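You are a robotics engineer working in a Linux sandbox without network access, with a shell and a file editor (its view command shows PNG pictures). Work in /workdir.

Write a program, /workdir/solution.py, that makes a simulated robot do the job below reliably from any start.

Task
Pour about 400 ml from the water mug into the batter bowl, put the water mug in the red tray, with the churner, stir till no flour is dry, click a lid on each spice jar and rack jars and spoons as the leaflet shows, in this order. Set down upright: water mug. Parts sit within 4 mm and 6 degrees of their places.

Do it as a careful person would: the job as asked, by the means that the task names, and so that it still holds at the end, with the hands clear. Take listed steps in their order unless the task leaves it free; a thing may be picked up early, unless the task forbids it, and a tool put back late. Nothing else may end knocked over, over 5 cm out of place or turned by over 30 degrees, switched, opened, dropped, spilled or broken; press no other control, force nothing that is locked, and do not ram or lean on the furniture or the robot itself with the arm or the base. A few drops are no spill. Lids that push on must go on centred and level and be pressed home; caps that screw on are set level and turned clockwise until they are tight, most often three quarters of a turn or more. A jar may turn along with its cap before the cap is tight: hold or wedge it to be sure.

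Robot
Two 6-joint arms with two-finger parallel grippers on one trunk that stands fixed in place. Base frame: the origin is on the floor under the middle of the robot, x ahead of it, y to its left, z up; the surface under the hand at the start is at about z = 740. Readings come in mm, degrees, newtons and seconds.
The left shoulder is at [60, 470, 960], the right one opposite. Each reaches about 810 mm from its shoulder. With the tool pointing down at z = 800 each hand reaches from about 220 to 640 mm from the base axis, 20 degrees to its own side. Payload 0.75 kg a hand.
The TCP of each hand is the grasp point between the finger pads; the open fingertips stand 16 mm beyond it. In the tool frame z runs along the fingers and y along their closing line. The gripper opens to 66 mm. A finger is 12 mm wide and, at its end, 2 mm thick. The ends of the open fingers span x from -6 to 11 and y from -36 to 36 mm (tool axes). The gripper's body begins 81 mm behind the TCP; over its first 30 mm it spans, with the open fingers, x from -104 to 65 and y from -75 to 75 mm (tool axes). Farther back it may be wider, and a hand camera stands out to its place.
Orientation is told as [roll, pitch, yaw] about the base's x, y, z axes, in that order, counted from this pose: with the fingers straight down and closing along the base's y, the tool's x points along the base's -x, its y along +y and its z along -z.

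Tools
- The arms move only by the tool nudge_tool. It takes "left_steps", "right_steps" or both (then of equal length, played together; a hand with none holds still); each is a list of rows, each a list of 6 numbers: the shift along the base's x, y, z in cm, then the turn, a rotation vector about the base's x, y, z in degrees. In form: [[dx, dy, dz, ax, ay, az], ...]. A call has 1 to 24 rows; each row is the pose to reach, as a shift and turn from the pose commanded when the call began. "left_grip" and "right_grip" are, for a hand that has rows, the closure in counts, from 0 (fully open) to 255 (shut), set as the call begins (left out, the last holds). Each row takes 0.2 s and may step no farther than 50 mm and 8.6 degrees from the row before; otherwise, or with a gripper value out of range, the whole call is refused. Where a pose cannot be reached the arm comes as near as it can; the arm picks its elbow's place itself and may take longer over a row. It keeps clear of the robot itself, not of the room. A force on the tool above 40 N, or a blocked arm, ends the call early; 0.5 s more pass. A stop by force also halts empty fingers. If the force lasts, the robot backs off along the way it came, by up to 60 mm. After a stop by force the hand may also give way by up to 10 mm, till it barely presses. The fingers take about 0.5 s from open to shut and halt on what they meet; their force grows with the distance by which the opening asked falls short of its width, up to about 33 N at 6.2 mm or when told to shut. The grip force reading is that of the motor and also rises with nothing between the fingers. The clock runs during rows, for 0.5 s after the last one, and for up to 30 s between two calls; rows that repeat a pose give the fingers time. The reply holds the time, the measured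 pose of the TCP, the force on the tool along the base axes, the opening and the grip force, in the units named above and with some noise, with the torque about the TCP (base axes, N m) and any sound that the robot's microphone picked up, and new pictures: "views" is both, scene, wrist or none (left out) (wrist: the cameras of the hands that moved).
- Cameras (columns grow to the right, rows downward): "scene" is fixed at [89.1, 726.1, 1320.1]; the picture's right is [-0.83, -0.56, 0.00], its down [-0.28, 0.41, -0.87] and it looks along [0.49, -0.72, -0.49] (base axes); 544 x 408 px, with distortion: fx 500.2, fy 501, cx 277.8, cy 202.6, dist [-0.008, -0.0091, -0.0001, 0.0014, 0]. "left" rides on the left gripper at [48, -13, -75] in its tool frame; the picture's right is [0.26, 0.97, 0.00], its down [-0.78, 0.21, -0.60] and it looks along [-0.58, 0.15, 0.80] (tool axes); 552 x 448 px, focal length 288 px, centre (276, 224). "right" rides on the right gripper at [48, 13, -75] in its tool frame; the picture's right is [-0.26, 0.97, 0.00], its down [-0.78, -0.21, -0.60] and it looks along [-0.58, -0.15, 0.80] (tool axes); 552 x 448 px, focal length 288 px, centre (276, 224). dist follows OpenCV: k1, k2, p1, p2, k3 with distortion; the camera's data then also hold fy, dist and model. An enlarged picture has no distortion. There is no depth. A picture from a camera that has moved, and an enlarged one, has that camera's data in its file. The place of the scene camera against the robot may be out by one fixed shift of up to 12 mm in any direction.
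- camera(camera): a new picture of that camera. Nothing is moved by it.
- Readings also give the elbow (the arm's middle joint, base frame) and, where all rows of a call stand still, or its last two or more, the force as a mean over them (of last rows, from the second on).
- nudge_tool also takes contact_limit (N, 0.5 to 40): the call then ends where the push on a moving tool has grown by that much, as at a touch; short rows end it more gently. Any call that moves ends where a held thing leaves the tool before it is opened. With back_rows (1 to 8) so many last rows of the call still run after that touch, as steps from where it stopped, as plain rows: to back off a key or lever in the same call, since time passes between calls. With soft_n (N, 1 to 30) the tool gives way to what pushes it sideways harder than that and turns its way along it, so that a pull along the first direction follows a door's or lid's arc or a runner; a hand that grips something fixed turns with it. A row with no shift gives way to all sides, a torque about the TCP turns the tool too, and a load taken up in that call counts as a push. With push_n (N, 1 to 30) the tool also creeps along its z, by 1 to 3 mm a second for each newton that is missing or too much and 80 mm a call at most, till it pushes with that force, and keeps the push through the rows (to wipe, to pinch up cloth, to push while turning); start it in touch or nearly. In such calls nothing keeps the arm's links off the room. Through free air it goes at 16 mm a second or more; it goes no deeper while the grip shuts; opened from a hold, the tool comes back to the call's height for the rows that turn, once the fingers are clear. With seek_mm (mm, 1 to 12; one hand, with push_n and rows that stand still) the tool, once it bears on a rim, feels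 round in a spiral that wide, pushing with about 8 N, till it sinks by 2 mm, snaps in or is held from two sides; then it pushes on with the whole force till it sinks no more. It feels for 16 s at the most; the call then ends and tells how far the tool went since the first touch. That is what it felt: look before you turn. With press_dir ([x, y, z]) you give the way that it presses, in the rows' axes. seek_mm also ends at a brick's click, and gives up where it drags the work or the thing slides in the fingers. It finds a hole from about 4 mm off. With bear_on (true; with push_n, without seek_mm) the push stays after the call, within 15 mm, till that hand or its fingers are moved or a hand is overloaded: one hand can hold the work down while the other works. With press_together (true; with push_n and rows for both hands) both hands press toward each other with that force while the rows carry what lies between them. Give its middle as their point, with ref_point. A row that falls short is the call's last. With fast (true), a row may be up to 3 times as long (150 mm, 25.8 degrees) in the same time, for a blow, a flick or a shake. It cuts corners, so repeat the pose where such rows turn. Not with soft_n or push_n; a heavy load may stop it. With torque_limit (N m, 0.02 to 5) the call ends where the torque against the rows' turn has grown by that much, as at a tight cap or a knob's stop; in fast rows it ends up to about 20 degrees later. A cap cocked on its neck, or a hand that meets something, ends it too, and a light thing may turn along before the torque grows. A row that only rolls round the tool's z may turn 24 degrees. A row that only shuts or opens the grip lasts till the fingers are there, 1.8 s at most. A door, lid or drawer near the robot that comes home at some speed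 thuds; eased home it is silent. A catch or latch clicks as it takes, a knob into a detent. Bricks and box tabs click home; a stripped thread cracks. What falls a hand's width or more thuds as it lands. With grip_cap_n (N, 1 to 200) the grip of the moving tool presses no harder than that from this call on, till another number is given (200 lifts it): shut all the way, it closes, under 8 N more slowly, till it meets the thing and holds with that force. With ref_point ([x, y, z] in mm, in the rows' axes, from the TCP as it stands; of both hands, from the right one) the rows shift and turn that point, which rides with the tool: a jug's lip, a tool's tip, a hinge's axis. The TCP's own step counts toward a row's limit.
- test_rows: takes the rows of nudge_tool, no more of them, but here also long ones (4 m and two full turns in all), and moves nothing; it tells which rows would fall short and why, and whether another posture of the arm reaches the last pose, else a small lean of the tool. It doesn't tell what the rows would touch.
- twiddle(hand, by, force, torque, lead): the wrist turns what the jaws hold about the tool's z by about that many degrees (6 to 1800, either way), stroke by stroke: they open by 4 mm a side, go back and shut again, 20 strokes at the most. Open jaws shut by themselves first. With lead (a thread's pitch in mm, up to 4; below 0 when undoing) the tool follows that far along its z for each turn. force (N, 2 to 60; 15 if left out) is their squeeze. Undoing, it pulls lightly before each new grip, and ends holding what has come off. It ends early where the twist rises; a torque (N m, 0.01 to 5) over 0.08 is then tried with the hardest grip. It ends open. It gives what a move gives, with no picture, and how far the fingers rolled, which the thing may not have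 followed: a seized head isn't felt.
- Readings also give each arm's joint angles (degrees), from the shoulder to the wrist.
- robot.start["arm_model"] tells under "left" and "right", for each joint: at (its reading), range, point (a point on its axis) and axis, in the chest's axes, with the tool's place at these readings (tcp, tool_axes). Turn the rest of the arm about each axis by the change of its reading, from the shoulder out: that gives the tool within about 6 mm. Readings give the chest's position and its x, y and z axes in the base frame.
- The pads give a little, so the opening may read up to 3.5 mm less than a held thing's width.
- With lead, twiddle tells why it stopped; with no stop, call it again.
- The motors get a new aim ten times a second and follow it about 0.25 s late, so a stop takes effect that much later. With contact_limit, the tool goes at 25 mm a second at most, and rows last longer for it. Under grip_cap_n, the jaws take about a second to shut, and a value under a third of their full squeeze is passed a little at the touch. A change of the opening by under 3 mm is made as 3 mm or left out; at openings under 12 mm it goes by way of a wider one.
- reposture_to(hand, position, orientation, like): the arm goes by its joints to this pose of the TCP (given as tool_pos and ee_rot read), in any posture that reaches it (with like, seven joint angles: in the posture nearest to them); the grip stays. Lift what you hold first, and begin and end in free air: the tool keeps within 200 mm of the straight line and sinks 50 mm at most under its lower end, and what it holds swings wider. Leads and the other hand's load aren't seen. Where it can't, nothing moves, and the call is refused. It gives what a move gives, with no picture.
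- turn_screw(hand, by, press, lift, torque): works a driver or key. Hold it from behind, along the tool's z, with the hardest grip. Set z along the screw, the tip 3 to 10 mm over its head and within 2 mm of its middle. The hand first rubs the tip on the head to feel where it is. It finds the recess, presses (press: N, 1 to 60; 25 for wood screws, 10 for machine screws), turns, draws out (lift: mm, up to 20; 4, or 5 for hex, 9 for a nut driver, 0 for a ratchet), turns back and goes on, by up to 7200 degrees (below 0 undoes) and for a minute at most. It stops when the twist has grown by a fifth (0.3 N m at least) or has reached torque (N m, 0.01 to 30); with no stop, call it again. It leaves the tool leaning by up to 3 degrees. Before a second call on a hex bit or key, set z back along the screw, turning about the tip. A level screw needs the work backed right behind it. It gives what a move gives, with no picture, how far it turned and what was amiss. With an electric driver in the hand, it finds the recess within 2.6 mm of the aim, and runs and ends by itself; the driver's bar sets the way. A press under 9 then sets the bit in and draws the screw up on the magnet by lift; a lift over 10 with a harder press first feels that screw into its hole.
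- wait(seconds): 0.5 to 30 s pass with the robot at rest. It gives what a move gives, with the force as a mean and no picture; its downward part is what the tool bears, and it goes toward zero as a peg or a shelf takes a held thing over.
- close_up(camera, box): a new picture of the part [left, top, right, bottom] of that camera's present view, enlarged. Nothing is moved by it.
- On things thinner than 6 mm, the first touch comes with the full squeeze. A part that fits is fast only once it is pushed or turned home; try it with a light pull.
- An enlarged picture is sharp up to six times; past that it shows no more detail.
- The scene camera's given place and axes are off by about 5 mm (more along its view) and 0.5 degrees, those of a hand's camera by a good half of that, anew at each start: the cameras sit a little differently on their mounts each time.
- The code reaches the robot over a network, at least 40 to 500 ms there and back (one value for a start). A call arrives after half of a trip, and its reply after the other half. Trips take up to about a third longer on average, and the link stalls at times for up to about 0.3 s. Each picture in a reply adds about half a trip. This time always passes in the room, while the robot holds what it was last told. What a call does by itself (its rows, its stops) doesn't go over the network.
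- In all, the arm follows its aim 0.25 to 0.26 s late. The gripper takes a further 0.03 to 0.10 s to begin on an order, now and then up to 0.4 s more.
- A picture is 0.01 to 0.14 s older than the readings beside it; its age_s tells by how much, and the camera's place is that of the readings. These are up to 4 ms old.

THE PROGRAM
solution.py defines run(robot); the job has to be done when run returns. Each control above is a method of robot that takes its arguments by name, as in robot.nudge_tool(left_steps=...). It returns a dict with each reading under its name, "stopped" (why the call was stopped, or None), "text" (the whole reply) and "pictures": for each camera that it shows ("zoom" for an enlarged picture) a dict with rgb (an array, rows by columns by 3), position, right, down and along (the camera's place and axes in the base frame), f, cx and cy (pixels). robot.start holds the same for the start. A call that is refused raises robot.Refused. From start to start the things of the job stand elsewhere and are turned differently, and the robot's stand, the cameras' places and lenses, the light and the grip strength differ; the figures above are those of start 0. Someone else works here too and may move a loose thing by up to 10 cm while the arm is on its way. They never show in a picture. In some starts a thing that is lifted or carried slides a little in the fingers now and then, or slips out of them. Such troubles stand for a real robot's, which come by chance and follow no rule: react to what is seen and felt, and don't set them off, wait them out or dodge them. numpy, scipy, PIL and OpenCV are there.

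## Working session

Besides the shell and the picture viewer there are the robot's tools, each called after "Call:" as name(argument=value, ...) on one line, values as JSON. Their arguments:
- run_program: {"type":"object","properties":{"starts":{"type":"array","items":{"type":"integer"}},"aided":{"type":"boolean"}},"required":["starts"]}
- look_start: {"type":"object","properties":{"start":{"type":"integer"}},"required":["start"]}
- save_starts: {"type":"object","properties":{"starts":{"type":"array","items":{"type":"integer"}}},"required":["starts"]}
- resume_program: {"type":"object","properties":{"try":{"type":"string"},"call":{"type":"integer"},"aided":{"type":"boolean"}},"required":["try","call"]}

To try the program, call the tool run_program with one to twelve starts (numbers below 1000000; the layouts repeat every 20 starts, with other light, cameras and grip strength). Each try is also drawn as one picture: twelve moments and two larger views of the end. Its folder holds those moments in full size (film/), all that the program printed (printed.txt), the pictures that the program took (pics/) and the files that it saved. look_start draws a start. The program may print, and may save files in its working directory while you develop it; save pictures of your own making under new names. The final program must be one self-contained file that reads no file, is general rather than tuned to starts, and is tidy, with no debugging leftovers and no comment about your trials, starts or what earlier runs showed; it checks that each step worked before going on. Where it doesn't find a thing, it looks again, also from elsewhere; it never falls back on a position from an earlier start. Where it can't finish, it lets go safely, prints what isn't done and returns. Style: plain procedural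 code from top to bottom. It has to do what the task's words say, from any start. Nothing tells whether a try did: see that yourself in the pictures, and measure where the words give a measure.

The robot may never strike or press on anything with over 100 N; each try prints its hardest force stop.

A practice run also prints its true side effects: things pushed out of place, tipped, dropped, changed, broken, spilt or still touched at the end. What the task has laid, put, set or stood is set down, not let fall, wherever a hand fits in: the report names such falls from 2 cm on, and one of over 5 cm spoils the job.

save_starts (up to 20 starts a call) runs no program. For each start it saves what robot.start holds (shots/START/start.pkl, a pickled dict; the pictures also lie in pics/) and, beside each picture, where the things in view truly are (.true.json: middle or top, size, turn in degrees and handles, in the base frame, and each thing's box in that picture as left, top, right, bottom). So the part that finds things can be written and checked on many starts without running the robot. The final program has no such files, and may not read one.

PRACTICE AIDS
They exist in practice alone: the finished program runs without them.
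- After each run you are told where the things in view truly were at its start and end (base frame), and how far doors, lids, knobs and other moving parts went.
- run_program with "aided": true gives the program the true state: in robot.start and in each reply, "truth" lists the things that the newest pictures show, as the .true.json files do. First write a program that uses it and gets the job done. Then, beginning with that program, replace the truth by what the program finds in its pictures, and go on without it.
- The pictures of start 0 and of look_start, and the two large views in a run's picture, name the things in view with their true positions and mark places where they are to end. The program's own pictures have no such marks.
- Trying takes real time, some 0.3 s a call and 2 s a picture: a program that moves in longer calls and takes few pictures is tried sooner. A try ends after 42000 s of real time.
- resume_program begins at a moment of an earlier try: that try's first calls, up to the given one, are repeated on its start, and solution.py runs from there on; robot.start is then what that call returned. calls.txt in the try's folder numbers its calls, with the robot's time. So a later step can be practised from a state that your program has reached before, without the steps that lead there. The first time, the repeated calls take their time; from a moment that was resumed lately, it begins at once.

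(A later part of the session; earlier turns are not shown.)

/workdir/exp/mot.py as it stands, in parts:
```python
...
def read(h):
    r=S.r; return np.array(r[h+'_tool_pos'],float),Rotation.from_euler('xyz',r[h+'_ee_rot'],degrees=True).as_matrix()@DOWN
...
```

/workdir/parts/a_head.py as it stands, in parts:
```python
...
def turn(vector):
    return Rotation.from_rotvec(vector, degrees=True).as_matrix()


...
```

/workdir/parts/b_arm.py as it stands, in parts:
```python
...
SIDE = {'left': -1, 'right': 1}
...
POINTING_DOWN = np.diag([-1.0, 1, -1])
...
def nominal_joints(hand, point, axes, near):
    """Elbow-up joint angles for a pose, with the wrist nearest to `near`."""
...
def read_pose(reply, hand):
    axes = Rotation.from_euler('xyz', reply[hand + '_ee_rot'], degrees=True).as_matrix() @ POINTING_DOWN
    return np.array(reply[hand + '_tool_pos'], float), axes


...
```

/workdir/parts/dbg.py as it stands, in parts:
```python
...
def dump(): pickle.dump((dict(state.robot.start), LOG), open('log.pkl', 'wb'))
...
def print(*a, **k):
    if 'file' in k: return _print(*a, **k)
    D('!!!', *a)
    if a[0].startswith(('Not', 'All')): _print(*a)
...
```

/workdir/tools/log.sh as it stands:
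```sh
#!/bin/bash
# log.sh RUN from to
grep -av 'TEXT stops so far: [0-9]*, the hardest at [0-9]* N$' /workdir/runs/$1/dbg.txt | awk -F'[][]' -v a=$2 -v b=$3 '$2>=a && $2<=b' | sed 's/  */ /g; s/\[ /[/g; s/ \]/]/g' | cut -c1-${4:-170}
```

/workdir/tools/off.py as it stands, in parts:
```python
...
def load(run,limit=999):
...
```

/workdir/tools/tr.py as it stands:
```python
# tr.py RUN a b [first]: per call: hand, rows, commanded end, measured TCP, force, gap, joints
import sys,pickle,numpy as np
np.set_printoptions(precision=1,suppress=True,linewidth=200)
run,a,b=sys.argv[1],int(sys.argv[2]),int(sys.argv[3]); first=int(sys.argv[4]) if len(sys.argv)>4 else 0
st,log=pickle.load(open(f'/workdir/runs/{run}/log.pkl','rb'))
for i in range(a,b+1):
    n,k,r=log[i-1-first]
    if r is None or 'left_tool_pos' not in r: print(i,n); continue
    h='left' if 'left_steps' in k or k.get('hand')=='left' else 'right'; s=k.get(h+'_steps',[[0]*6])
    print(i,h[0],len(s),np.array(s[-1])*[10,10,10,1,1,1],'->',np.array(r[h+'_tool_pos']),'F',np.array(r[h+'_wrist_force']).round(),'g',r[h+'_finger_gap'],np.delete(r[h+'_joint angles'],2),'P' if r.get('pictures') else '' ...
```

```bash
cd /workdir; cat > /tmp/sg.py <<'E'
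exec(open('/workdir/tools/full.py').read())
import re
np.set_printoptions(precision=0,suppress=True,linewidth=220)
res=[]
for f in sorted(glob.glob('/workdir/runs/02[68]_*')):
    st,log=pickle.load(open(f+'/log.pkl','rb')); aim={}; Q={}; bad={h:0 for h in SIDE}
    for i,(n,k,r) in enumerate(log):
        if r is None: continue
        if n=='reposture_to':
            h=k['hand']; aim[h]=(np.array(k['position']),Rotation.from_euler('xyz',k['orientation'],degrees=True).as_matrix()@POINTING_DOWN); Q[h]=np.delete(r[h+'_joint angles'],2); bad[h]=0
        if n!='nudge_tool': continue
        h='left' if 'left_steps' in k else 'right'; p,R=aim[h]; q=nominal_joints(h,p,R,Q[h]); path=[q]
        for row in np.array(k[h+'_steps']):
            now=(p+10*row[:3],turn(row[3:])@R); path.append(nominal_joints(h,*now,path[-1]))
        path=np.array(path); aim[h]=now if not r['stopped'] else read_pose(r,h); Q[h]=np.delete(r[h+'_joint angles'],2)
        fail="can't take that pose" in r['text']
        c=np.where(path[1:,4]*path[:-1,4]<0)[0]
        if (len(c) or fail) and not bad[h]:
            j=c[0] if len(c) else abs(path[:,4]).argmin(); a=max(j-1,0)
            res.append((fail,f[-11:],i+1,h[0],'fast' if k.get('fast') else '',re.findall(r'row (\d+): the arm can',r['text'])[:1],j+1,path[a:j+3,3],path[a:j+3,4].round(1).tolist(),Q[h][3:5],path[-1,3:5]))
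        if 'out of reach' in r['text'] or r['stopped']: bad[h]=1
print(len(res),sum(r[0] for r in res))
for r in res:
    if r[0]: print(*r)
ok=[r for r in res if not r[0]]
ok.sort(key=lambda r:-abs(r[7]).max())
for r in ok[:25]: print(*r)
pickle.dump(res,open('/tmp/sg.pkl','wb'))
E
python /tmp/sg.py
```

```text
178 22
True 026_start66 513 r  ['4'] 4 [ 44.  11. -22. -48.] [-3.9, -0.0, 3.8, 6.8] [58. -0.] [-58.   8.]
True 026_start72 430 r  ['10'] 10 [36. 31. 27. 23.] [-5.7, -1.0, 3.7, 8.4] [43. -0.] [-1. 35.]
True 28_start102 205 r fast ['3'] 3 [  4. -27. -60. -78.] [18.4, 4.8, -9.8, -18.3] [-15.   3.] [-57. -19.]
True 28_start102 222 r fast ['3'] 3 [  3. -28. -61. -77.] [17.9, 4.3, -10.0, -18.4] [-17.   3.] [-57. -20.]
True 28_start102 239 r fast ['3'] 3 [  4. -27. -60. -77.] [17.9, 4.4, -9.8, -18.2] [-18.   3.] [-57. -19.]
True 28_start102 256 r fast ['3'] 3 [  4. -27. -60. -78.] [18.2, 4.6, -9.8, -18.4] [-11.   4.] [-57. -20.]
True 28_start102 273 r fast ['3'] 3 [  4. -27. -60. -77.] [17.8, 4.4, -9.9, -18.3] [-20.   3.] [-57. -19.]
True 28_start102 290 r fast ['2'] 2 [-7.  0.  8.  3.] [19.4, 5.7, -11.8, -17.3] [-13.   1.] [  3. -19.]
True 28_start102 307 r fast ['2'] 2 [-7.  0.  7.  3.] [19.4, 5.8, -12.0, -17.5] [-6.  2.] [  3. -19.]
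True 28_start103 159 r fast ['6'] 6 [-28. -22.  -9.   3.] [-23.3, -14.8, 5.6, 25.7] [-41.  -2.] [ 7. 31.]
True 28_start103 188 l fast ['4'] 4 [-9. -8. -7. -6.] [-19.4, -5.0, 9.2, 23.1] [-17.  -0.] [-1. 51.]
True 28_start109 139 r fast ['3'] 3 [ -1. -24. -46. -61.] [22.0, 1.3, -19.0, -33.1] [-5.  2.] [-42. -39.]
True 28_start112 170 r fast ['3'] 3 [-5. 13. 37. 55.] [21.0, 5.7, -14.7, -29.4] [-4.  4.] [ 43. -44.]
True 28_start112 187 r fast ['3'] 3 [-6. 13. 37. 54.] [21.1, 5.7, -14.8, -29.5] [-4.  4.] [ 43. -44.]
True 28_start112 204 r fast ['3'] 3 [-6. 13. 37. 54.] [20.8, 5.4, -15.0, -29.6] [4. 3.] [ 43. -44.]
True 28_start112 221 r fast ['3'] 3 [-6. 13. 37. 54.] [21.0, 5.6, -14.9, -29.5] [0. 4.] [ 43. -44.]
True 28_start112 238 r fast ['3'] 3 [-5. 13. 37. 54.] [21.0, 5.5, -15.0, -29.6] [3. 3.] [ 42. -44.]
True 28_start112 276 r fast ['3'] 3 [ 11. -22. -55. -74.] [14.6, 0.3, -14.2, -23.2] [6. 1.] [-49. -26.]
True 28_start112 293 r fast ['3'] 2 [ 26.  10. -23. -56.] [21.2, 14.5, -0.2, -14.5] [9. 0.] [-49. -26.]
True 28_start112 310 r fast ['3'] 2 [ 26.  10. -23. -56.] [21.4, 14.7, -0.0, -14.3] [9. 0.] [-49. -25.]
True 28_start112 327 r fast ['3'] 2 [ 26.  10. -23. -56.] [21.3, 14.7, -0.0, -14.5] [7. 0.] [-49. -26.]
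True 28_start119 205 r fast ['2'] 2 [  8.  -4. -22. -38.] [26.6, 13.4, -11.6, -32.7] [35.  4.] [-22. -45.]
False 28_start109 159 r fast [] 7 [-70. -61. -49. -34.] [-12.0, -4.3, 5.2, 17.9] [-5. 37.] [-5. 37.]
False 026_start66 506 r  [] 6 [26. 41. 55. 67.] [10.9, 4.9, -0.8, -5.6] [ 77. -10.] [ 78. -10.]
False 28_start109 156 r fast [] 3 [ -2. -24. -46. -61.] [21.8, 1.2, -19.0, -33.1] [-42. -38.] [-42. -39.]
False 28_start119 225 r fast [] 6 [-56. -48. -39. -29.] [-11.3, -3.8, 4.9, 14.9] [ 0. 38.] [-0. 37.]
False 026_start62 431 r  [] 2 [54. 35. 34. 32.] [-1.8, -1.1, 0.1, 2.0] [ 2. 38.] [ 2. 38.]
False 026_start60 148 l  [] 5 [-13. -27. -40. -50.] [11.2, 4.8, -1.0, -5.3] [-56.  -7.] [-54.  -7.]
False 026_start60 122 l  [] 5 [-13. -27. -40. -50.] [11.3, 4.9, -1.0, -5.3] [-55.  -7.] [-54.  -7.]
False 026_start60 136 l  [] 5 [-13. -27. -40. -50.] [11.4, 4.9, -1.0, -5.3] [-55.  -6.] [-53.  -7.]
False 026_start78 372 r  [] 5 [-49. -45. -40. -35.] [-5.2, -1.0, 3.9, 9.3] [-4. 41.] [-3. 41.]
False 026_start77 348 r  [] 10 [-41. -37. -34. -30.] [-6.3, -3.0, 0.4, 4.0] [ 1. 37.] [ 2. 36.]
False 026_start60 146 l  [] 2 [-41. -33. -23. -11.] [-6.2, -3.7, 1.8, 8.9] [14. 23.] [14. 24.]
False 026_start60 134 l  [] 3 [-40. -32. -21.  -9.] [-4.8, -0.5, 5.4, 11.8] [14. 24.] [14. 24.]
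False 28_start119 222 r fast [] 3 [ -1. -15. -30. -36.] [20.2, 1.2, -18.2, -32.2] [-21. -41.] [-21. -41.]
False 026_start77 341 r  [] 7 [-11. -19. -28. -36.] [9.7, 1.8, -6.2, -13.6] [-54. -30.] [-53. -30.]
False 28_start103 155 r fast [] 6 [-11. -21. -28. -35.] [14.6, 4.0, -4.9, -12.5] [-20. -27.] [-19. -29.]
False 026_start72 422 r  [] 7 [ 8. 17. 25. 34.] [9.3, 2.3, -4.9, -12.2] [ 67. -39.] [ 66. -39.]
False 026_start60 159 l  [] 3 [-30. -14.   7.  28.] [-7.5, -3.3, 2.1, 7.6] [50. 13.] [50. 13.]
False 026_start79 367 r  [] 6 [ -9. -16. -23. -29.] [9.0, 0.1, -8.8, -17.0] [-38. -29.] [-39. -30.]
False 28_start117 205 r fast [] 2 [  9.  -0. -15. -28.] [32.2, 18.6, -4.6, -25.5] [-19. -31.] [-19. -31.]
False 026_start78 451 r  [] 4 [28. 23. 22. 21.] [-0.8, -0.4, 2.8, 7.8] [ 3. 87.] [ 3. 88.]
False 026_start79 376 r  [] 7 [-26. -24. -21. -18.] [-8.4, -3.9, 1.1, 6.2] [ 0. 38.] [ 0. 38.]
False 026_start78 364 r  [] 6 [ -9. -14. -19. -24.] [10.8, 2.2, -6.4, -14.4] [-31. -26.] [-31. -27.]
False 28_start102 196 r fast [] 3 [ 2. 21. 23. 14.] [-8.1, -2.7, 1.9, 12.6] [-5. 35.] [-5. 34.]
False 026_start66 556 r  [] 2 [20. 13. 13. 12.] [-1.9, -0.8, 2.8, 8.3] [ 1. 74.] [ 1. 75.]
False 28_start117 208 r fast [] 5 [-19. -15. -11.  -8.] [-13.5, -4.3, 4.3, 12.3] [ 2. 36.] [ 2. 36.]
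```

```bash
cd /workdir; grep -n -A42 '^def grip' old9/f_hands.py | sed -n 1,32p; tools/log.sh 028_start117 36 46 190; echo; tools/log.sh 028_start117 104 136 190 | grep -v 'out of reach'; echo; tools/log.sh 028_start109 28 33 190; echo;  tools/log.sh 028_start111 60 65 190
```

```text
195:def grip(thing, stance):
196-    """Look at a thing, go to it and shut the fingers on it."""
197-    hand, hold, arm = stance.hand, stance.hold, state.arms[stance.hand]
198-
199-    def pose(share):
200-        yaw = stance.yaw if thing.kind in ROUND else yaw_of(thing)
201-        point, axes = work_pose(stance, thing.origin, yaw)
202-        return point + share * rot_z(yaw) @ hold.away, axes
203-
204-    set_gap(hand, hold.opening)
205-    inspect(hand, thing, *pose(0))
206-    travel(hand, joints_for(hand, *pose(1)))
207-    slide(hand, *pose(0.4))
208-    view = take_view(hand)
209-    fit = sight(view, thing, (4, 4, 1, 0, 0, 3), (12, 6, 3))
210-    if fit and fit.shown > 0.4 and fit.match < 0.35:
211-        lose(thing)
212-    if thing.kind in ROUND and unit(view.place - at(thing.origin, BULK[thing.kind][0][5]))[2] > 0.7:
213-        measure(view, thing)
214-    slide(hand, *pose(0), speed=0.6)
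215-    point = settle(hand, *pose(0), 1.0, 1.3)
216-    set_gap(hand, hold.opening)  # a pause, in which the joints may creep on
217-    settle(hand, point, pose(0)[1], 1.3, 1.8)
218-    for squeeze in hold.squeezes:
219-        set_gap(hand, 0, squeeze)
220-    arm.pick = stance
221-    if not holding(hand) or (thing.kind == 'spoon' and arm.gap < SPOON_GAP):
222-        set_gap(hand, hold.opening)
223-        slide(hand, *pose(1))
224-        lose(thing)
225-    if thing.kind in ROUND:
226-        thing.axes = rot_z(stance.yaw)
[38] lower (7, 3, -0.5) [-0.9 -1. 12.6 0.3 -0.1] -> [-0.7 1.6 -0.9 0.3 -0.1] [-0.9 1.9 4.9]
[39] sight lid 4 match 1.00 shown 1.00 [-0.1 1.1 -0.5] [0. 0. 2.1] d 183.5
[39] seen True lid 4 [332.2 -13.6] -63.5 jump 1.1 TRUE [325.0, -10.0, 747.0] yaw -123.0 tilt 0 z [740.0, 755.0]
[39] ===== bring lid 5 near sim 122.8 cpu 40.5 wall 5.3
[39] ===== bring lid 6 near sim 122.8 cpu 40.5 wall 5.3
[39] ===== draw the rack near sim 122.8 cpu 40.5 wall 5.3
[39] ===== draw the rack near sim 122.8 cpu 40.5 wall 5.3
[39] ===== bring spoon 1 within reach sim 122.8 cpu 40.5 wall 5.3
[39] GRIP cumin r tilt49 sw0 c0.4 r700
[41] sight cumin match 1.00 shown 1.00 [-3.6 0.2 -0.3] [-0. -0. 0.] d 205.0
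[41] seen True cumin [747.7 -360.3] 0.4 jump 4.4 TRUE [745.0, -354.0, 769.0] yaw 118.0 tilt 0 z [740.0, 798.0]
[42] sight cumin match 0.33 shown 1.00 [-1.4 -0.3 -1.1] [0. 0. 0.] d 143.7
[42] !!! While trying to bring spoon 1 within reach: the cumin is not where it was.
[46] FIND 3 []
[46] GRIP cumin r tilt49 sw0 c0.5 r698

[105] lumps [(8780, array([-11., -6.]))] sim 280.3 wall 7.5
[105] ===== put the churner back sim 280.3 cpu 49.4 wall 7.5
[105] PUT churner l tilt8 sw-49 c0.1 r512
[113] settle [7.3 11.9 213.5] 7 [7.5 15.3 209.7]
[114] lower (7, 3, -0.5) [5.2 -14.1 222.4 0.2 1.2] -> [5.1 -14.3 222.7 0.3 1.2] [4.2 2. 9.5]
[121] settle [11.1 23.8 210.] 7 [10.6 24.5 208.3]
[122] lower (7, 3, -0.5) [9.1 -22.9 221.1 0.1 1.1] -> [9. -23. 221.4 0.1 1.1] [3.9 0.6 7.7]
[129] settle [13.6 33.4 208.5] 7 [13.4 33.6 208.1]
[130] lower (7, 3, -0.5) [12.8 -31.6 220.9 0.1 1.1] -> [12.8 -31.6 220.9 0.1 1.1] [2.1 4.4 6.1]
[130] ===== close the chilli jar sim 305.7 cpu 49.6 wall 8.0
[130] GRIP lid 4 r tilt0 sw0 c0.0 r531
[133] sight lid 4 match 0.00 shown 1.00 [0. 0. 0.] [0. 0. 0.] d 142.2
[133] seen False lid 4 [332.3 -13.9] -63.7 jump 0.0 TRUE [347.0, -55.0, 747.0] yaw -121.0 tilt 0 z [740.0, 755.0]
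[133] !!! While trying to close the chilli jar: the lid 4 is not where it was.

[28] sight mug match 0.84 shown 1.00 [-0.1 -0.5 -0.4] [-0. 0. 0.5] d 293.7
[28] seen True mug [501.6 279.4] 113.7 jump 0.5 TRUE [494.0, 290.0, 805.0] yaw 113.0 tilt 0 z [740.0, 869.0]
[29] level 103.5 0.252 447.8
[29] WATER 447.8
[29] water 447.8
[29] mug stance l tilt26 sw2 c0.0 r480 12
[30] sight tray match 0.95 shown 0.79 [4.5 -1.6 -0.7] [0. 0. 0.2] d 247.5
[30] seen True tray [724.8 323.3] -4.4 jump 4.5 
[30] ===== bring lid 1 near sim 103.0 cpu 39.8 wall 5.0
[30] ===== bring lid 2 near sim 103.0 cpu 39.8 wall 5.0
[30] ===== bring lid 3 near sim 103.0 cpu 39.8 wall 5.0
[30] ===== bring lid 4 near sim 103.0 cpu 39.8 wall 5.0
[30] ===== bring lid 5 near sim 103.0 cpu 39.8 wall 5.0
[30] ===== bring lid 6 near sim 103.0 cpu 39.8 wall 5.0
[30] ===== draw the rack near sim 103.0 cpu 39.8 wall 5.0
[30] GRIP chilli r tilt20 sw8 c0.0 r634
[32] sight chilli match 0.00 shown 1.00 [0. 0. 0.] [0. 0. 0.] d 156.9
[32] seen False chilli [520.9 -33.2] -3.0 jump 0.0 TRUE [490.0, 16.0, 769.0] yaw -77.0 tilt 0 z [740.0, 798.0]
[32] !!! While trying to draw the rack near: the chilli is not where it was.

[62] lower (7, 3, -0.5) [1.9 -1.1 10.8 -0.1 0.] -> [0.7 0.7 0.2 -0.4 0.] [-6.9 1.2 5.1]
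[63] sight spoon 2 match 1.00 shown 0.86 [1. -0.2 0.9] [0. 0. -0.4] d 252.7
[63] seen True spoon 2 [578.2 -565.3] 169.1 jump 1.0 TRUE [579.0, -563.0, 758.0] yaw 169.0 tilt 0 z [740.0, 775.0]
[63] GRIP mustard r tilt20 sw0 c0.0 r623
[64] sight mustard match 0.00 shown 1.00 [0. 0. 0.] [0. 0. 0.] d 161.0
[64] seen False mustard [658. -291.9] 0.4 jump 0.0 TRUE [612.0, -357.0, 769.0] yaw -101.0 tilt 0 z [740.0, 798.0]
[64] !!! While trying to draw the rack near: the mustard is not where it was.
```

```bash
cd /workdir; for d in runs/02[13678]_*; do grep -a -v TEXT $d/dbg.txt | grep -a -B5 'is not where it was\|has moved' | awk -v d=${d#runs/} '/GRIP/{g=$0} {l[NR%6]=$0} /not where|has moved/{print d, substr(l[(NR-3)%6],1,60) " | " substr(l[(NR-2)%6],1,70) " | " substr(l[(NR-1)%6],1,60)}' | sed 's/  */ /g' ; done | grep -v '028_start1\(02\|12\|05\)' | cut -c1-215 | head -50
```

```text
021_start33 [183] sight lid 6 match 0.90 shown 1.00 [-0.2 -0.2 0.1] [ | [183] seen lid 6 [289.3 19.9] 1.5 TRUE [292.0, 16.0, 747.0] yaw 28. | [185] sight lid 6 match 0.00 shown 1.00 [0. 0. 0.] [0. 0. 
021_start33 [847] sight spoon 1 match 0.94 shown 0.82 [ 0.3 -0.1 0.4] | [847] seen spoon 1 [ 709.5 -421.6] -88.2 TRUE [707.0, -430.0, 758.0] | [850] sight spoon 1 match 0.97 shown 0.73 [ 0.1 0.4 -0.6]
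021_start33 [870] sight spoon 1 match 1.00 shown 0.82 [ 0.4 -0.3 0.2] | [870] seen spoon 1 [ 697.4 -406.1] -80.6 TRUE [695.0, -415.0, 758.0] | [872] sight spoon 1 match 0.97 shown 0.82 [ 0.2 -0.1 -0.1]
021_start35 [426] sight turmeric match 1.00 shown 1.00 [-0.1 0.4 0.3 | [428] gap 46.6 off [-0.1 0.1 -0.4] [-2.5 10.8 2.6] | [433] sight rack match 1.00 shown 0.54 [-18.9 2.6 -0.1]
021_start36 [107] lower 9 -1 [ 0.2 -0.2 10.8 0.1 0.2] -> [ 2.8 -1. | [116] lower 9 -1 [ 0.5 -1. 13.4 -0. 0.4] -> [ 1.7 0. 10.5 -0.6 | [122] sight mug match 0.75 shown 1.00 [ 11.7 -10.2 -0.3] 
021_start36 [640] sight spoon 1 match 1.00 shown 0.82 [ 0.4 0.3 -0. ] | [640] seen spoon 1 [ 652.2 -548.6] -100.0 TRUE [653.0, -544.0, 758.0 | [642] sight spoon 1 match 0.94 shown 0.80 [-0. -0.1 -0.4]
021_start37 [142] lower 9 -1 [ 0.4 -0.8 14.1 -0.2 -0.1] -> [ 0.3 1.1 | [147] sight churner None None None d 396.6 | [150] sight churner None None None d 350.0
021_start37 [378] sight lid 5 match 0.97 shown 1.00 [-0.2 0.5 -0.3] [ | [378] seen lid 5 [ 308. -451.1] 14.7 TRUE [527.0, -471.0, 747.0] ya | [380] sight lid 5 match 0.00 shown 1.00 [0. 0. 0.] [0. 0. 
021_start37 [648] sight spoon 1 match 1.00 shown 1.00 [1.2 0.1 0.1] [- | [648] seen spoon 1 [ 722.3 -446. ] -4.2 TRUE [720.0, -440.0, 758.0] | [651] sight spoon 1 match 1.00 shown 0.73 [-0.7 -0.3 -0.2]
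021_start37 [669] sight spoon 1 match 1.00 shown 1.00 [-0. -0.3 0.1] | [669] seen spoon 1 [ 709. -455.8] 10.2 TRUE [706.0, -450.0, 758.0] | [672] sight spoon 1 match 0.97 shown 0.73 [-1.2 0.1 -0.1]
021_start37 [689] sight spoon 1 match 1.00 shown 1.00 [-0.4 0.2 0.1] | [689] seen spoon 1 [ 698.8 -472.4] 43.6 TRUE [696.0, -467.0, 758.0] | [693] sight spoon 1 match 0.87 shown 0.70 [-0.6 -0.1 -0.3]
021_start39 [112] lower 9 -1 [-0.1 1.6 12.3 -0.1 -0.5] -> [-2.5 -3.6 | [118] sight mug match 0.58 shown 1.00 [ 2. -3.5 1.7] [-0. 0. 5 | [121] sight mug match 0.49 shown 0.86 [ 5. -1. 1.5] [-0
023_start40 [378] seen rack [ 691.8 -179.3] -92.4 TRUE [688.0, -177.0, | [381] sight rack match 0.79 shown 0.57 [-0.1 0.5 0.4] [-0. -0. | [383] gap 23.7 off [1.9 0.1 0.1] [-2.3 0.3 1.8]
023_start40 [666] sight spoon 1 match 1.00 shown 0.91 [-0. -0.3 0.2] | [666] seen spoon 1 [ 665.3 -270.9] -172.5 TRUE [662.0, -268.0, 772.0 | [669] sight spoon 1 match 0.94 shown 0.75 [ 0.6 -0.1 -0.2]
023_start42 [71] sight churner match 1.00 shown 0.45 [0.7 0.5 1.1] [0. | [75] gap 14.1 off [-1.2 -0.1 0.1] [-5.2 5.4 0. ] | [81] rim 2.5 [ 7. -14. 0.]
023_start43 [3806] sight spoon 2 match 1.00 shown 0.98 [0.6 0.3 0.4] [ | [3806] seen spoon 2 [ 605.6 -345.5] -108.7 TRUE [605.0, -343.0, 758. | [3809] sight spoon 2 match 0.06 shown 0.70 [ 0.3 -3.8 -0. 
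023_start43 [4030] sight spoon 1 match 0.90 shown 0.89 [ 0.4 -0.2 0.8 | [4030] seen spoon 1 [ 609. -247.] -177.2 TRUE [606.0, -246.0, 772.0] | [4033] sight spoon 1 match 0.79 shown 0.75 [2.8 0.2 2.3] [
023_start44 [499] GRIP chilli r tilt42 sw0 c0.0 r396 | [503] sight chilli match 0.00 shown 1.00 [0. 0. 0.] [0. 0. 0.] d 216 | [506] sight chilli match 0.00 shown 1.00 [0. 0. 0.] [0. 0.
023_start46 [115] sight lid 5 match 0.93 shown 1.00 [-0.5 0.2 -0.3] [ | [115] seen lid 5 [362. -32.] -20.1 TRUE [362.0, -32.0, 747.0] yaw 98 | [117] sight lid 5 match 0.00 shown 1.00 [0. 0. 0.] [0. 0. 
023_start46 [332] seen rack [ 668.8 -143.6] -90.4 TRUE [669.0, -143.0, | [335] sight rack match 0.86 shown 0.54 [-0.2 0. 0.7] [-0. 0. | [337] gap 23.4 off [ 1.9 0.4 -0.1] [2.4 0.8 1.5]
023_start48 [514] lower 9 -0.5 [ 0.2 -1. 13.7 -0. 0.2] -> [ 0.6 0. | [516] GRIP chilli r tilt35 sw0 c2.4 r704 | [519] sight chilli match 1.00 shown 0.80 [-19.5 -1.7 0.
023_start51 [358] seen rack [629.7 -94.2] -89.9 TRUE [630.0, -90.0, 75 | [361] sight rack match 0.79 shown 0.57 [-0.3 0.1 0.1] [-0. 0. | [364] gap 21.4 off [2.6 0.4 2.1] [10. 7.6 0.9]
023_start51 [381] sight rack match 1.00 shown 0.67 [-0.3 -0.1 0.1] [- | [381] seen rack [630. -89.2] -90.2 TRUE [631.0, -85.0, 754.0] yaw - | [385] sight rack match 0.79 shown 0.57 [-0.3 0.7 -0.1] [-
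023_start51 [402] sight rack match 0.95 shown 0.65 [-0.2 0.2 -0.1] [- | [402] seen rack [631.5 -87.3] -90.2 TRUE [632.0, -83.0, 754.0] yaw - | [405] sight rack match 0.00 shown 0.57 [0. 0. 0.] [0. 0. 0
023_start57 [490] GRIP mustard r tilt42 sw0 c0.0 r372 | [494] sight mustard match 0.07 shown 1.00 [-9.2 1.2 -0.1] [-0. -0. | [496] sight mustard match 1.00 shown 0.77 [-21.2 3. -0
023_start57 [609] GRIP mustard r tilt42 sw0 c0.0 r351 | [613] sight mustard match 0.07 shown 1.00 [-1.7 -3.5 -0. ] [ 0. -0. | [615] sight mustard match 0.03 shown 1.00 [-5.4 1.1 -0.1]
023_start57 [775] gap 17.4 off [ 0.9 -0.1 -1.2] [1. 1.5 4.9] | [780] sight rack match 0.40 shown 0.43 [ 0.3 -0.3 -0.1] [ 0. -0. -0. | [782] sight rack match 0.43 shown 0.61 [ 0.5 -0. 0.1] [ 
026_start63 [208] sight lid 2 match 0.93 shown 1.00 [ 0.4 -0.2 -0.4] [ | [208] seen lid 2 [ 403.4 -218.6] 10.9 TRUE [305.0, -225.0, 747.0] ya | [210] sight lid 2 match 0.00 shown 1.00 [0. 0. 0.] [0. 0. 
026_start63 [712] probe False [ 0.3 2.2 -3.6 0.9 -0.3] [-6.1 -5.2 5 | [720] probe True [ 0.1 0.8 -4.3 0.7 0. ] [-0.6 1.4 2.6] | [722] lower 6.0 -2 [0.1 0.8 9.7 0.7 0. ] -> [ 1.6 0.4 10.
026_start72 [711] probe False [ 1.4 1.1 -1.5 0.4 -0.4] [-9. -5.9 6 | [718] probe False [ 3.4 -1. -0.1 0.8 -0.1] [-10.5 -6.6 2.9] | [726] probe False [ 0.6 0.8 -3. 0.7 -0. ] [2.6 1.9 6.3]
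027_start80 [189] lower 9 -0.5 [ 0.1 -0.7 13.8 -0. 0.2] -> [-0.1 -0. | [193] sight churner match 0.35 shown 0.61 [ 0. -0.6 0. ] [ 0. -0. | [195] sight churner match 0.43 shown 0.61 [ 3.1 -1.1 -0. ]
027_start80 [226] sight turmeric None None None d 179.1 | [227] REFUSED reposture_to it found no way there; nothing moved | [230] sight turmeric None None None d 239.3
027_start81 [189] lower 9 -0.5 [ 0.5 -0.1 13.1 -0. -0.1] -> [-0.3 0. | [193] sight churner match 0.23 shown 0.58 [-0. -2.7 0. ] [ 0. -0. | [195] sight churner match 0.30 shown 0.61 [ 0.4 -2.7 0. ]
027_start83 [188] lower 9 -0.5 [ 0.2 0.2 13. -0.1 -0.2] -> [ 0.7 -0. | [192] sight churner match 0.14 shown 0.55 [-0. -1.1 0. ] [ 0. -0. | [194] sight churner match 0.10 shown 0.55 [ 0. 0.1 -0. ]
027_start85 [175] lower 9 -0.5 [-0.6 -0.7 13.1 -0. -0. ] -> [ 0.2 0. | [179] sight churner match 0.37 shown 0.50 [ 0. 1.8 -0. ] [-0. 0. | [181] sight churner match 0.30 shown 0.53 [-0. 1.9 -0. ]
027_start86 [189] lower 9 -0.5 [-0.1 0.6 14.5 -0. 0.1] -> [-2.9 -1. | [193] sight churner match 0.38 shown 0.55 [-0. -1.6 0. ] [ 0. -0. | [195] sight churner match 0.50 shown 0.53 [ 0.5 -1.8 -0. ]
027_start89 [172] lower 9 -0.5 [ 0.6 0.2 13.6 -0. -0.1] -> [-0.9 -0. | [176] sight churner match 0.40 shown 0.53 [ 0. -1.3 0. ] [ 0. -0. | [178] sight churner match 0.45 shown 0.53 [ 1.3 -1.6 -0. ]
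027_start92 [192] lower 9 -0.5 [-0.4 0.4 12.8 0.1 -0. ] -> [-0.9 -1. | [196] sight churner match 0.45 shown 0.53 [-0.1 1.3 -0. ] [-0. 0. | [198] sight churner match 0.57 shown 0.55 [ 1. 1.6 -0. ]
027_start93 [179] lower 9 -0.5 [-0.8 0. 15.5 0. -0.1] -> [-1.5 -1. | [183] sight churner match 0.40 shown 0.53 [-0. -1. 0.] [ 0. -0. -1. | [185] sight churner match 0.38 shown 0.55 [-0. -0.7 0. ]
027_start94 [188] lower 9 -0.5 [-0.1 0.6 14.3 -0.1 -0.1] -> [-0.6 0. | [192] sight churner match 0.35 shown 0.45 [-0. 1. -0.] [-0. -0. - | [194] sight churner match 0.30 shown 0.53 [ 0. 1.2 -0. ]
027_start97 [182] lower 9 -0.5 [-0.1 0.3 13.5 -0.1 -0. ] -> [-0.2 -1. | [186] sight churner match 0.43 shown 0.55 [-0. -0.5 0.1] [ 0. 0. | [188] sight churner match 0.43 shown 0.55 [-0. -0.2 0. ]
027_start98 [192] lower 9 -0.5 [ 0.2 0.5 13.2 -0.1 -0. ] -> [-1.1 -0. | [196] sight churner match 0.44 shown 0.47 [-0. 2.9 -0. ] [-0. -0. | [198] sight churner match 0.58 shown 0.50 [ 0.8 2.6 -0. ]
028_start100 [233] probe False [ 1.9 0.4 -2.1 0.3 -0.2] [-3.6 -2.1 6 | [236] settle [-7.3 0.2 -8.6] 3 [ 0.2 -0.1 0.3] | [239] probe False [ 0.7 0.2 -2.4 0.4 -0.2] [-10.2 -6.5 
028_start109 [30] GRIP chilli r tilt20 sw8 c0.0 r634 | [32] sight chilli match 0.00 shown 1.00 [0. 0. 0.] [0. 0. 0.] d 156. | [32] seen False chilli [520.9 -33.2] -3.0 jump 0.0 TRUE [4
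028_start109 [138] seen True turmeric [ 303.1 -240.6] 43.7 jump 1.0 TRU | [139] sight turmeric match 0.96 shown 0.77 [ 0. -1.8 1. ] [ 0. -0. | [147] settle [ 0.4 -74.9 38.2] 7 [-20.7 -76.5 23.3]
028_start111 [63] GRIP mustard r tilt20 sw0 c0.0 r623 | [64] sight mustard match 0.00 shown 1.00 [0. 0. 0.] [0. 0. 0.] d 161 | [64] seen False mustard [ 658. -291.9] 0.4 jump 0.0 TRUE 
028_start115 [170] sight turmeric match 0.90 shown 1.00 [-0.9 0.2 -0.3 | [170] seen True turmeric [ 452.4 -539.7] -4.5 jump 1.1 TRUE [458.0, | [171] sight turmeric match 0.13 shown 1.00 [ 1.3 -2.6 -2.7
028_start115 [176] sight turmeric match 0.87 shown 1.00 [-0.6 -0. 0.1 | [176] seen True turmeric [ 452.6 -539.8] -3.0 jump 0.7 TRUE [458.0, | [177] sight turmeric match 0.17 shown 1.00 [ 2.4 -2.6 -0.6
028_start115 [182] sight turmeric match 0.90 shown 1.00 [-0.4 0. -0. | [182] seen True turmeric [ 452.7 -539.8] -6.7 jump 0.4 TRUE [458.0, | [183] sight turmeric match 0.17 shown 1.00 [-0. -3.8 -2.4
028_start115 [255] sight spoon 1 match 1.00 shown 0.73 [ 0.5 -0.2 0.6] | [256] settle [-0.7 -0.7 -0.4] 0 [-0.7 -0.7 -0.4] | [257] settle [-1.1 -0.6 -0.7] 0 [-1.1 -0.6 -0.7]
```

```bash
cd /workdir; tools/log.sh 028_start103 30 104 200 | grep -av 'sight\|settle\|lower\|gap\|bring lid' | head -60; echo; tools/log.sh 028_start119 46 76 200 | grep -av 'sight\|lower\|gap\|bring lid'
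```

```text
[30] seen True tray [756.5 374.9] 1.5 jump 2.8 
[30] GRIP lid 4 l tilt10 sw16 c0.0 r555
[31] seen True lid 4 [426.9 52.4] 1.0 jump 0.6 TRUE [424.0, 55.0, 747.0] yaw -92.0 tilt 0 z [740.0, 755.0]
[33] PUT lid 4 l tilt10 sw0 c0.3 r610
[38] seen True lid 4 [355.5 -64.4] -61.1 jump 0.8 TRUE [354.0, -63.0, 747.0] yaw -121.0 tilt 0 z [740.0, 755.0]
[38] ===== draw the rack near sim 120.9 cpu 41.2 wall 5.2
[38] GRIP turmeric r tilt10 sw0 c0.0 r584
[40] seen True turmeric [508.5 -95.8] -5.8 jump 0.3 TRUE [507.0, -93.0, 769.0] yaw -70.0 tilt 0 z [740.0, 798.0]
[42] PUT turmeric r tilt10 sw0 c0.0 r417
[47] seen True turmeric [279.8 -112.6] 58.4 jump 2.6 TRUE [279.0, -111.0, 769.0] yaw -52.0 tilt 0 z [740.0, 798.0]
[47] GRIP cumin r tilt0 sw0 c0.0 r543
[48] seen True cumin [512.3 -169.7] 4.9 jump 0.2 TRUE [511.0, -167.0, 769.0] yaw 18.0 tilt 0 z [740.0, 798.0]
[50] PUT cumin r tilt0 sw0 c0.0 r448
[55] seen True cumin [505.7 -414.6] 2.6 jump 0.7 TRUE [505.0, -412.0, 769.0] yaw -8.0 tilt 0 z [740.0, 798.0]
[55] GRIP spoon 2 r tilt0 sw59 c0.3 r558
[56] seen True spoon 2 [604.8 -346.9] -108.7 jump 0.4 TRUE [604.0, -344.0, 758.0] yaw -109.0 tilt 1 z [739.0, 776.0]
[62] PUT spoon 2 r tilt0 sw0 c0.0 r521
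[67] seen True spoon 2 [578.1 -515.3] 174.8 jump 2.6 TRUE [579.0, -513.0, 758.0] yaw 175.0 tilt 1 z [740.0, 776.0]
[67] PUSH rack 12 [-59.8 -21.6 19.] [-19.3 -75. 17.] TRUE [632.0, -90.0, 754.0] yaw -88.0 tilt 0 z [740.0, 768.0]
[68] seen True rack [633.7 -91.9] -87.8 jump 1.0 TRUE [632.0, -90.0, 754.0] yaw -88.0 tilt 0 z [740.0, 768.0]
[77] FIND 3 []
[77] pushed rack [632.9 -92.3] -87.8 -> [684.8 -51.2] -89.1 TRUE [683.0, -48.0, 754.0] yaw -89.0 tilt 0 z [740.0, 768.0]
[77] ===== draw the rack near sim 199.9 cpu 45.0 wall 6.3
[77] GRIP mustard r tilt10 sw0 c0.0 r597
[78] seen True mustard [452.6 -21.] 42.9 jump 0.9 TRUE [451.0, -18.0, 769.0] yaw -175.0 tilt 0 z [740.0, 798.0]
[80] PUT mustard r tilt10 sw0 c0.0 r512
[85] seen True mustard [431.5 -113.2] 43.7 jump 1.7 TRUE [430.0, -111.0, 769.0] yaw 180.0 tilt 0 z [740.0, 798.0]
[85] PUSH rack 12 [-59.9 -21.7 19.] [-18.5 -74.4 17.] TRUE [683.0, -48.0, 754.0] yaw -89.0 tilt 0 z [740.0, 768.0]
[85] !!! While trying to draw the rack near: there is no room to push the rack.
[85] GRIP mustard r tilt0 sw0 c0.0 r515
[86] seen True mustard [431.6 -113.3] 43.7 jump 0.2 TRUE [430.0, -111.0, 769.0] yaw 180.0 tilt 0 z [740.0, 798.0]
[88] PUT mustard r tilt0 sw0 c0.0 r512
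[93] seen True mustard [431.2 -113.7] 49.6 jump 1.1 TRUE [429.0, -112.0, 769.0] yaw 180.0 tilt 0 z [740.0, 798.0]
[93] PUSH rack 12 [-59.9 -21.7 19.] [-18.5 -74.4 17.] TRUE [683.0, -48.0, 754.0] yaw -89.0 tilt 0 z [740.0, 768.0]
[93] !!! While trying to draw the rack near: there is no room to push the rack.
[93] GRIP mustard r tilt0 sw0 c0.0 r514
[94] seen True mustard [430.9 -113.9] 49.5 jump 0.4 TRUE [429.0, -112.0, 769.0] yaw 180.0 tilt 0 z [740.0, 798.0]
[97] PUT mustard r tilt0 sw0 c0.0 r512
[102] seen True mustard [430.6 -115.6] 42.5 jump 0.7 TRUE [429.0, -114.0, 769.0] yaw -180.0 tilt 0 z [740.0, 798.0]
[102] PUSH rack 12 [-59.9 -21.7 19.] [-18.5 -74.4 17.] TRUE [683.0, -48.0, 754.0] yaw -89.0 tilt 0 z [740.0, 768.0]
[102] !!! While trying to draw the rack near: there is no room to push the rack.
[102] ===== bring spoon 1 within reach sim 243.9 cpu 47.1 wall 6.9
[102] PUSH spoon 1 12 [24.8 36.8 15.] [10.8 -46.7 15.] TRUE [695.0, -350.0, 758.0] yaw -98.0 tilt 1 z [739.0, 776.0]
[104] seen True spoon 1 [696.1 -353.] -95.9 jump 0.6 TRUE [695.0, -350.0, 758.0] yaw -98.0 tilt 1 z [739.0, 776.0]

[46] settle [0.2 -0.4 -2.3] 1 [0.3 0.1 -1.1]
[50] seen True salt [429.7 -290.2] 25.6 jump 0.5 TRUE [424.0, -293.0, 769.0] yaw -89.0 tilt 0 z [740.0, 798.0]
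[50] PUSH rack 12 [-58.5 -20.8 19.] [-29.9 -79.2 17.] TRUE [694.0, -182.0, 754.0] yaw -84.0 tilt 0 z [740.0, 768.0]
[51] seen True rack [698.8 -176.6] -84.0 jump 0.5 TRUE [694.0, -182.0, 754.0] yaw -84.0 tilt 0 z [740.0, 768.0]
[54] !!! While trying to draw the rack near: something is under the right hand.
[59] FIND 3 []
[59] PUSH rack 12 [-59.1 -21.1 19.] [-28.9 -71.8 17.] TRUE [655.0, -140.0, 754.0] yaw -85.0 tilt 0 z [740.0, 768.0]
[60] seen True rack [658.8 -135.7] -84.7 jump 0.5 TRUE [655.0, -140.0, 754.0] yaw -85.0 tilt 0 z [740.0, 768.0]
[62] settle [0.4 -0.9 -0.1] 0 [0.4 -0.9 -0.1]
[66] FIND 3 []
[66] pushed rack [659.3 -135.7] -84.7 -> [634.3 -147.8] -77.4 TRUE [630.0, -152.0, 754.0] yaw -78.0 tilt 0 z [740.0, 768.0]
[66] ===== draw the rack near sim 167.0 cpu 43.8 wall 6.2
[66] ===== bring spoon 1 within reach sim 167.0 cpu 43.8 wall 6.2
[66] ===== bring spoon 2 within reach sim 167.0 cpu 44.1 wall 6.2
[66] ===== bring the coriander jar near sim 167.0 cpu 44.5 wall 6.2
[66] GRIP coriander l tilt10 sw0 c0.0 r415
[68] seen True coriander [358.8 182.3] 2.3 jump 0.4 TRUE [356.0, 180.0, 769.0] yaw 80.0 tilt 0 z [740.0, 798.0]
[69] settle [-0.5 0.9 -0.3] 0 [-0.5 0.9 -0.3]
[70] PUT coriander l tilt10 sw0 c0.2 r615
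[71] settle [-0.5 -1.4 1.2] 0 [-0.5 -1.4 1.2]
[75] seen True coriander [406.5 -40.8] -55.7 jump 1.3 TRUE [403.0, -44.0, 769.0] yaw 68.0 tilt 0 z [740.0, 798.0]
[75] ===== bring the cumin jar near sim 183.8 cpu 45.8 wall 6.4
[75] ===== bring the salt jar near sim 183.8 cpu 45.9 wall 6.4
[75] ===== bring the mustard jar near sim 183.8 cpu 45.9 wall 6.4
[75] ===== bring the chilli jar near sim 183.8 cpu 46.0 wall 6.4
[75] ===== bring the turmeric jar near sim 183.8 cpu 46.0 wall 6.4
[75] ===== stir the batter sim 183.8 cpu 46.0 wall 6.4
[75] GRIP churner l tilt0 sw-52 c0.2 r467
[76] seen True churner [430.6 183.6] 89.4 jump 1.5 TRUE [427.0, 183.0, 756.0] yaw -2.0 tilt 90 z [740.0, 771.0]
```

```bash
cd /workdir; tools/log.sh 028_start106 108 120 200; python tools/tr.py 028_start106 109 114; echo; tools/log.sh 028_start119 96 146 180 | grep -av 'settle'
```

```text
[108] lower (7, 3, -0.5) [0.6 1.1 11.8 0.5 0.4] -> [1.7 2.2 3. -0.1 -0.1] [-6.3 6. 2.2]
[108] ===== close the coriander jar sim 266.7 cpu 47.2 wall 7.4
[108] GRIP lid 5 r tilt0 sw0 c0.0 r533
[111] sight lid 5 match 0.93 shown 1.00 [-0.4 -0.1 -0.3] [-0. -0. -0.] d 148.3
[111] seen True lid 5 [362.2 -30.8] -21.0 jump 0.6 TRUE [362.0, -32.0, 747.0] yaw 98.0 tilt 0 z [740.0, 755.0]
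[112] !!! While trying to close the coriander jar: something is under the right hand.
[112] GRIP lid 5 r tilt0 sw0 c0.0 r533
[115] sight lid 5 match 0.97 shown 1.00 [0.7 1. 0.1] [-0. 0. -0.] d 144.8
[115] seen True lid 5 [363.3 -30.1] -21.0 jump 1.3 TRUE [363.0, -30.0, 747.0] yaw 98.0 tilt 0 z [740.0, 755.0]
[116] settle [-1.7 -0. -1.1] 0 [-1.7 -0. -1.1]
[117] gap 46.6 off [0.4 -0. -1.1] [-1.3 -2.4 4.2]
[118] sight coriander match 0.96 shown 0.90 [0.2 0.4 0.1] [-0. 0. -0.] d 227.5
[118] seen True coriander [282.8 9.3] -64.6 jump 0.6 TRUE [282.0, 9.0, 769.0] yaw 69.0 tilt 0 z [740.0, 798.0]
[118] sight lid 5 match 0.89 shown 0.60 [2.5 0. -0.1] [-0. 0.3 -0.] d 107.8
[118] PUT lid 5 r tilt0 sw0 c0.0 r528
[119] settle [-0.4 -0.8 0.6] 0 [-0.4 -0.8 0.6]
[120] probe True [-2.5 -0.4 -7.6 1.2 -0.1] [-1.8 -3.5 1.4]
109 l 7 [ 5.   0.2 96.  -2.  -1.9  0.2] -> [444.5  96.8 840.6] F [ 0. -2. -4.] g 28.0 [ 43.6  43.   66.1   1.6  69.8 -44.6]  
110 l 14 [-106.6  408.5  200.7    0.6    2.4   86.1] -> [ 345.6  498.1 1060.4] F [ 4. -0.  3.] g 28.0 [ -5.6 -14.3 105.3  -0.1  88.1  -7.4]  
111 r 17 [-191.2  -16.5 -289.4   34.3   59.6 -136.6] -> [355.3 -24.4 801.5] F [1. 1. 2.] g 57.0 [56.7 46.5 67.5 -0.6 65.4  3.2] P 
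112 r 4 [  1.6  -1.6 -39.9   0.3   0.3  -0.1] -> [357.  -24.  770.7] F [-2. -1. 16.] g 57.0 [56.5 49.4 68.4 -0.5 61.1  3.3]  
113 r 5 [ 5.8  8.5 77.2  2.1 -1.4  0.1] -> [358.5 -24.8 816.8] F [ 0.  1. -4.] g 57.0 [56.3 45.2 66.9 -0.3 67.   2.9]  
114 r 1 [0 0 0 0 0 0] -> [365.4 -29.2 817.2] F [ 2.  2. -2.] g 57.0 [55.3 45.1 66.9  0.1 66.9  2.7]  

[98] lower (7, 3, -0.5) [-1.9 -0.4 13. 0.3 0.1] -> [3. 0.5 -0.2 -0.4 -0.2] [-4. 3.7 5.4]
[98] ===== close the coriander jar sim 240.2 cpu 46.9 wall 7.4
[98] GRIP lid 3 r tilt0 sw0 c0.0 r559
[100] TEXT stopped in row 8 (left hand): the force on the tool passed its limit at 40 N (the readings are from after the stop); the commanded pose is now the measured one
[100] !!! While trying to close the coriander jar: the left arm was stopped: stopped in row 8 (left hand): the force on the tool passed its limit at 40 N (the readings are from aft
[100] GRIP lid 3 r tilt0 sw0 c0.0 r559
[102] sight lid 3 match 0.90 shown 1.00 [-0.1 0.3 -0.2] [0. 0. -0.] d 151.1
[102] seen True lid 3 [477.2 -96.8] -0.4 jump 0.1 TRUE [473.0, -100.0, 747.0] yaw -75.0 tilt 0 z [740.0, 755.0]
[107] gap 46.8 off [-3.9 0. 2.3] [4.7 4.6 5.5]
[108] sight coriander match 0.97 shown 1.00 [-0.3 0.4 0.3] [0. -0. 0.] d 231.1
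[108] seen True coriander [406.8 -40.5] -55.7 jump 0.3 TRUE [403.0, -44.0, 769.0] yaw 68.0 tilt 0 z [740.0, 798.0]
[108] sight lid 3 match 0.94 shown 0.60 [1.2 -0.5 -0.4] [-0. -0.1 -0.] d 108.4
[108] PUT lid 3 r tilt0 sw0 c0.0 r551
[114] probe False [-2.4 -0.3 -2. 1.4 0.1] [1.1 0.6 2.1]
[117] probe False [-2.3 0. -3. 1.7 -0.] [0.2 -0.6 2.1]
[121] probe False [0.9 -0.2 0.5 0.4 0.] [-4.7 -6.6 5.1]
[124] probe False [0.8 0.3 -0. 0.6 0.1] [-1.5 -2.4 5.7]
[128] probe False [0.2 -0.2 0. 0.7 0.2] [-6.5 -7.3 5.5]
[131] probe False [1.3 0.1 -0.6 0.7 0.1] [4.2 4.8 7.6]
[135] probe False [-0.1 -1.2 -0.7 0.7 0.] [-4.6 -5.3 6.5]
[138] probe False [-0. 0.1 -3.7 0.6 -0.1] [0. 0. 0.9]
[142] probe False [1. 0. -1.2 0.6 -0.1] [1.1 0. 6.2]
[142] !!! While trying to close the coriander jar: the lid does not go on the coriander jar.
[142] PUT lid 3 r tilt0 sw0 c0.0 r559
```

```bash
cd /workdir; tools/log.sh 028_start119 102 114 180; python tools/tr.py 028_start119 99 107; python - <<'E'
import pickle,numpy as np
np.set_printoptions(precision=1,suppress=True,linewidth=200)
st,log=pickle.load(open('/workdir/runs/028_start119/log.pkl','rb'))
for c in (99,100):
    n,k,r=log[c-1]; print({a:b for a,b in k.items() if 'steps' not in a}); print(np.array(k['left_steps'])*[10,10,10,1,1,1]); print(r['text'][:200])
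E
```

```text
[102] sight lid 3 match 0.90 shown 1.00 [-0.1 0.3 -0.2] [0. 0. -0.] d 151.1
[102] seen True lid 3 [477.2 -96.8] -0.4 jump 0.1 TRUE [473.0, -100.0, 747.0] yaw -75.0 tilt 0 z [740.0, 755.0]
[106] settle [-0.3 -1.4 10.3] 3 [-3.4 0.1 2.6]
[107] gap 46.8 off [-3.9 0. 2.3] [4.7 4.6 5.5]
[108] sight coriander match 0.97 shown 1.00 [-0.3 0.4 0.3] [0. -0. 0.] d 231.1
[108] seen True coriander [406.8 -40.5] -55.7 jump 0.3 TRUE [403.0, -44.0, 769.0] yaw 68.0 tilt 0 z [740.0, 798.0]
[108] sight lid 3 match 0.94 shown 0.60 [1.2 -0.5 -0.4] [-0. -0.1 -0.] d 108.4
[108] PUT lid 3 r tilt0 sw0 c0.0 r551
[112] settle [-3.9 -1.5 -2.9] 3 [-0.3 -0.5 3.1]
[114] probe False [-2.4 -0.3 -2. 1.4 0.1] [1.1 0.6 2.1]
99 l 6 [ 1.7 -2.8 84.7 -1.2 -0.9 -0.5] -> [424.8 120.  826.3] F [ 0.  0. -3.] g 28.2 [ 42.6  39.1  76.4   3.2  64.7 -45.8]  
100 l 14 [-91.5 379.9 209.1  -1.4   3.9  89.1] -> [425.  139.2 953. ] F [-6.  0. -2.] g 28.2 [ 40.8  33.9  60.9   3.3  91.9 -41.9]  STOP
101 l 11 [-85.4 354.5 105.5  -0.8  -6.7  84.8] -> [ 347.5  496.1 1067.6] F [5. 1. 3.] g 28.2 [ -7.1 -14.9 104.6   2.7  88.   -4.7]  
102 r 17 [  18.6 -107.7 -301.8  -44.9  -30.2  146.2] -> [ 475.7 -104.6  808.3] F [2. 2. 3.] g 56.8 [41.2 52.5 54.4  0.4 75.4 -2.2] P 
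103 r 5 [ -1.2   0.5 -40.6  -0.3  -0.2   0.5] -> [ 475.5 -105.   768.7] F [3. 2. 3.] g 56.8 [41.2 56.2 55.1  0.2 71.2 -2.3]  
104 r 2 [-1.2  0.2 -1.9 -0.1 -0.1  0.4] -> [ 472.8 -105.7  762.9] F [4. 4. 2.] g 56.8 [41.5 56.2 56.4  0.  70.  -2.3]  
105 r 2 [ 1.3 -2.5 -1.8 -0.   0.  -0.3] -> [ 472.1 -105.8  761.3] F [3. 4. 2.] g 56.8 [41.5 56.2 56.7  0.  69.7 -2.5]  
106 r 2 [ 0.2 -0.4 -0.9  0.1 -0.1 -0. ] -> [ 472.2 -105.8  761. ] F [3. 3. 1.] g 56.8 [41.4 56.2 56.7  0.  69.6 -2.5]  
107 r 1 [ 0.  0. -0.  0.  0.  0.] -> [ 472.9 -106.5  761.1] F [5. 5. 6.] g 46.8 [41.4 56.2 56.8 -0.1 69.5 -2.7]  
{'left_grip': 147, 'grip_cap_n': 200}
[[-0.  -0.  -0.   0.   0.   0. ]
 [-0.  -0.  -0.   0.   0.   0. ]
 [ 3.3 -3.6 44.3 -1.1 -1.  -0.2]
 [ 2.1 -3.  75.4 -1.1 -0.9 -0.4]
 [ 1.7 -2.8 84.7 -1.2 -0.9 -0.5]
 [ 1.7 -2.8 84.7 -1.2 -0.9 -0.5]]
t: 242.2
left_tool_pos: [424.8, 120.0, 826.3]
left_ee_rot: [-2.2, -1.9, -87.0]
left_wrist_force: [0.3, 0.0, -2.8]
left_torque: [-0.16, -0.13, 0.0]
left_finger_gap: 28.2
left_gripper_force: 0.1
left_jo
{'fast': True}
[[  2.3  -2.6  25.1   0.    0.2  -0.2]
 [  3.8  -4.5  63.   -0.1   0.2  -0.6]
 [  2.7  -3.9 100.9  -0.1   0.3  -1. ]
 [ -0.9  -0.7 138.5  -0.1   0.3  -1.3]
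 [ -6.9   4.8 175.5  -0.1   0.3  -1.7]
 [ 11.2  67.  187.2   0.1   0.9  11. ]
 [ 18.1 128.2 199.8  -0.    1.4  23.4]
 [ 14.6 187.4 209.1  -0.2   1.8  35.8]
 [  1.6 242.7 215.   -0.4   2.3  48.2]
 [-19.7 292.5 217.3  -0.6   2.8  60.6]
 [-47.8 335.5 216.1  -0.9   3.2  73. ]
 [-80.9 370.9 211.2  -1.3   3.7  85.4]
 [-91.5 379.9 209.1  -1.4   3.9  89.1]
 [-91.5 379.9 209.1  -1.4   3.9  89.1]]
t: 244.2
left_tool_pos: [425.0, 139.2, 953.0]
left_ee_rot: [-6.9, 2.7, -82.7]
left_wrist_force: [-5.7, 0.2, -2.5]
left_torque: [0.19, -0.18, -0.03]
left_finger_gap: 28.2
left_gripper_force: 0.0
left_j
```

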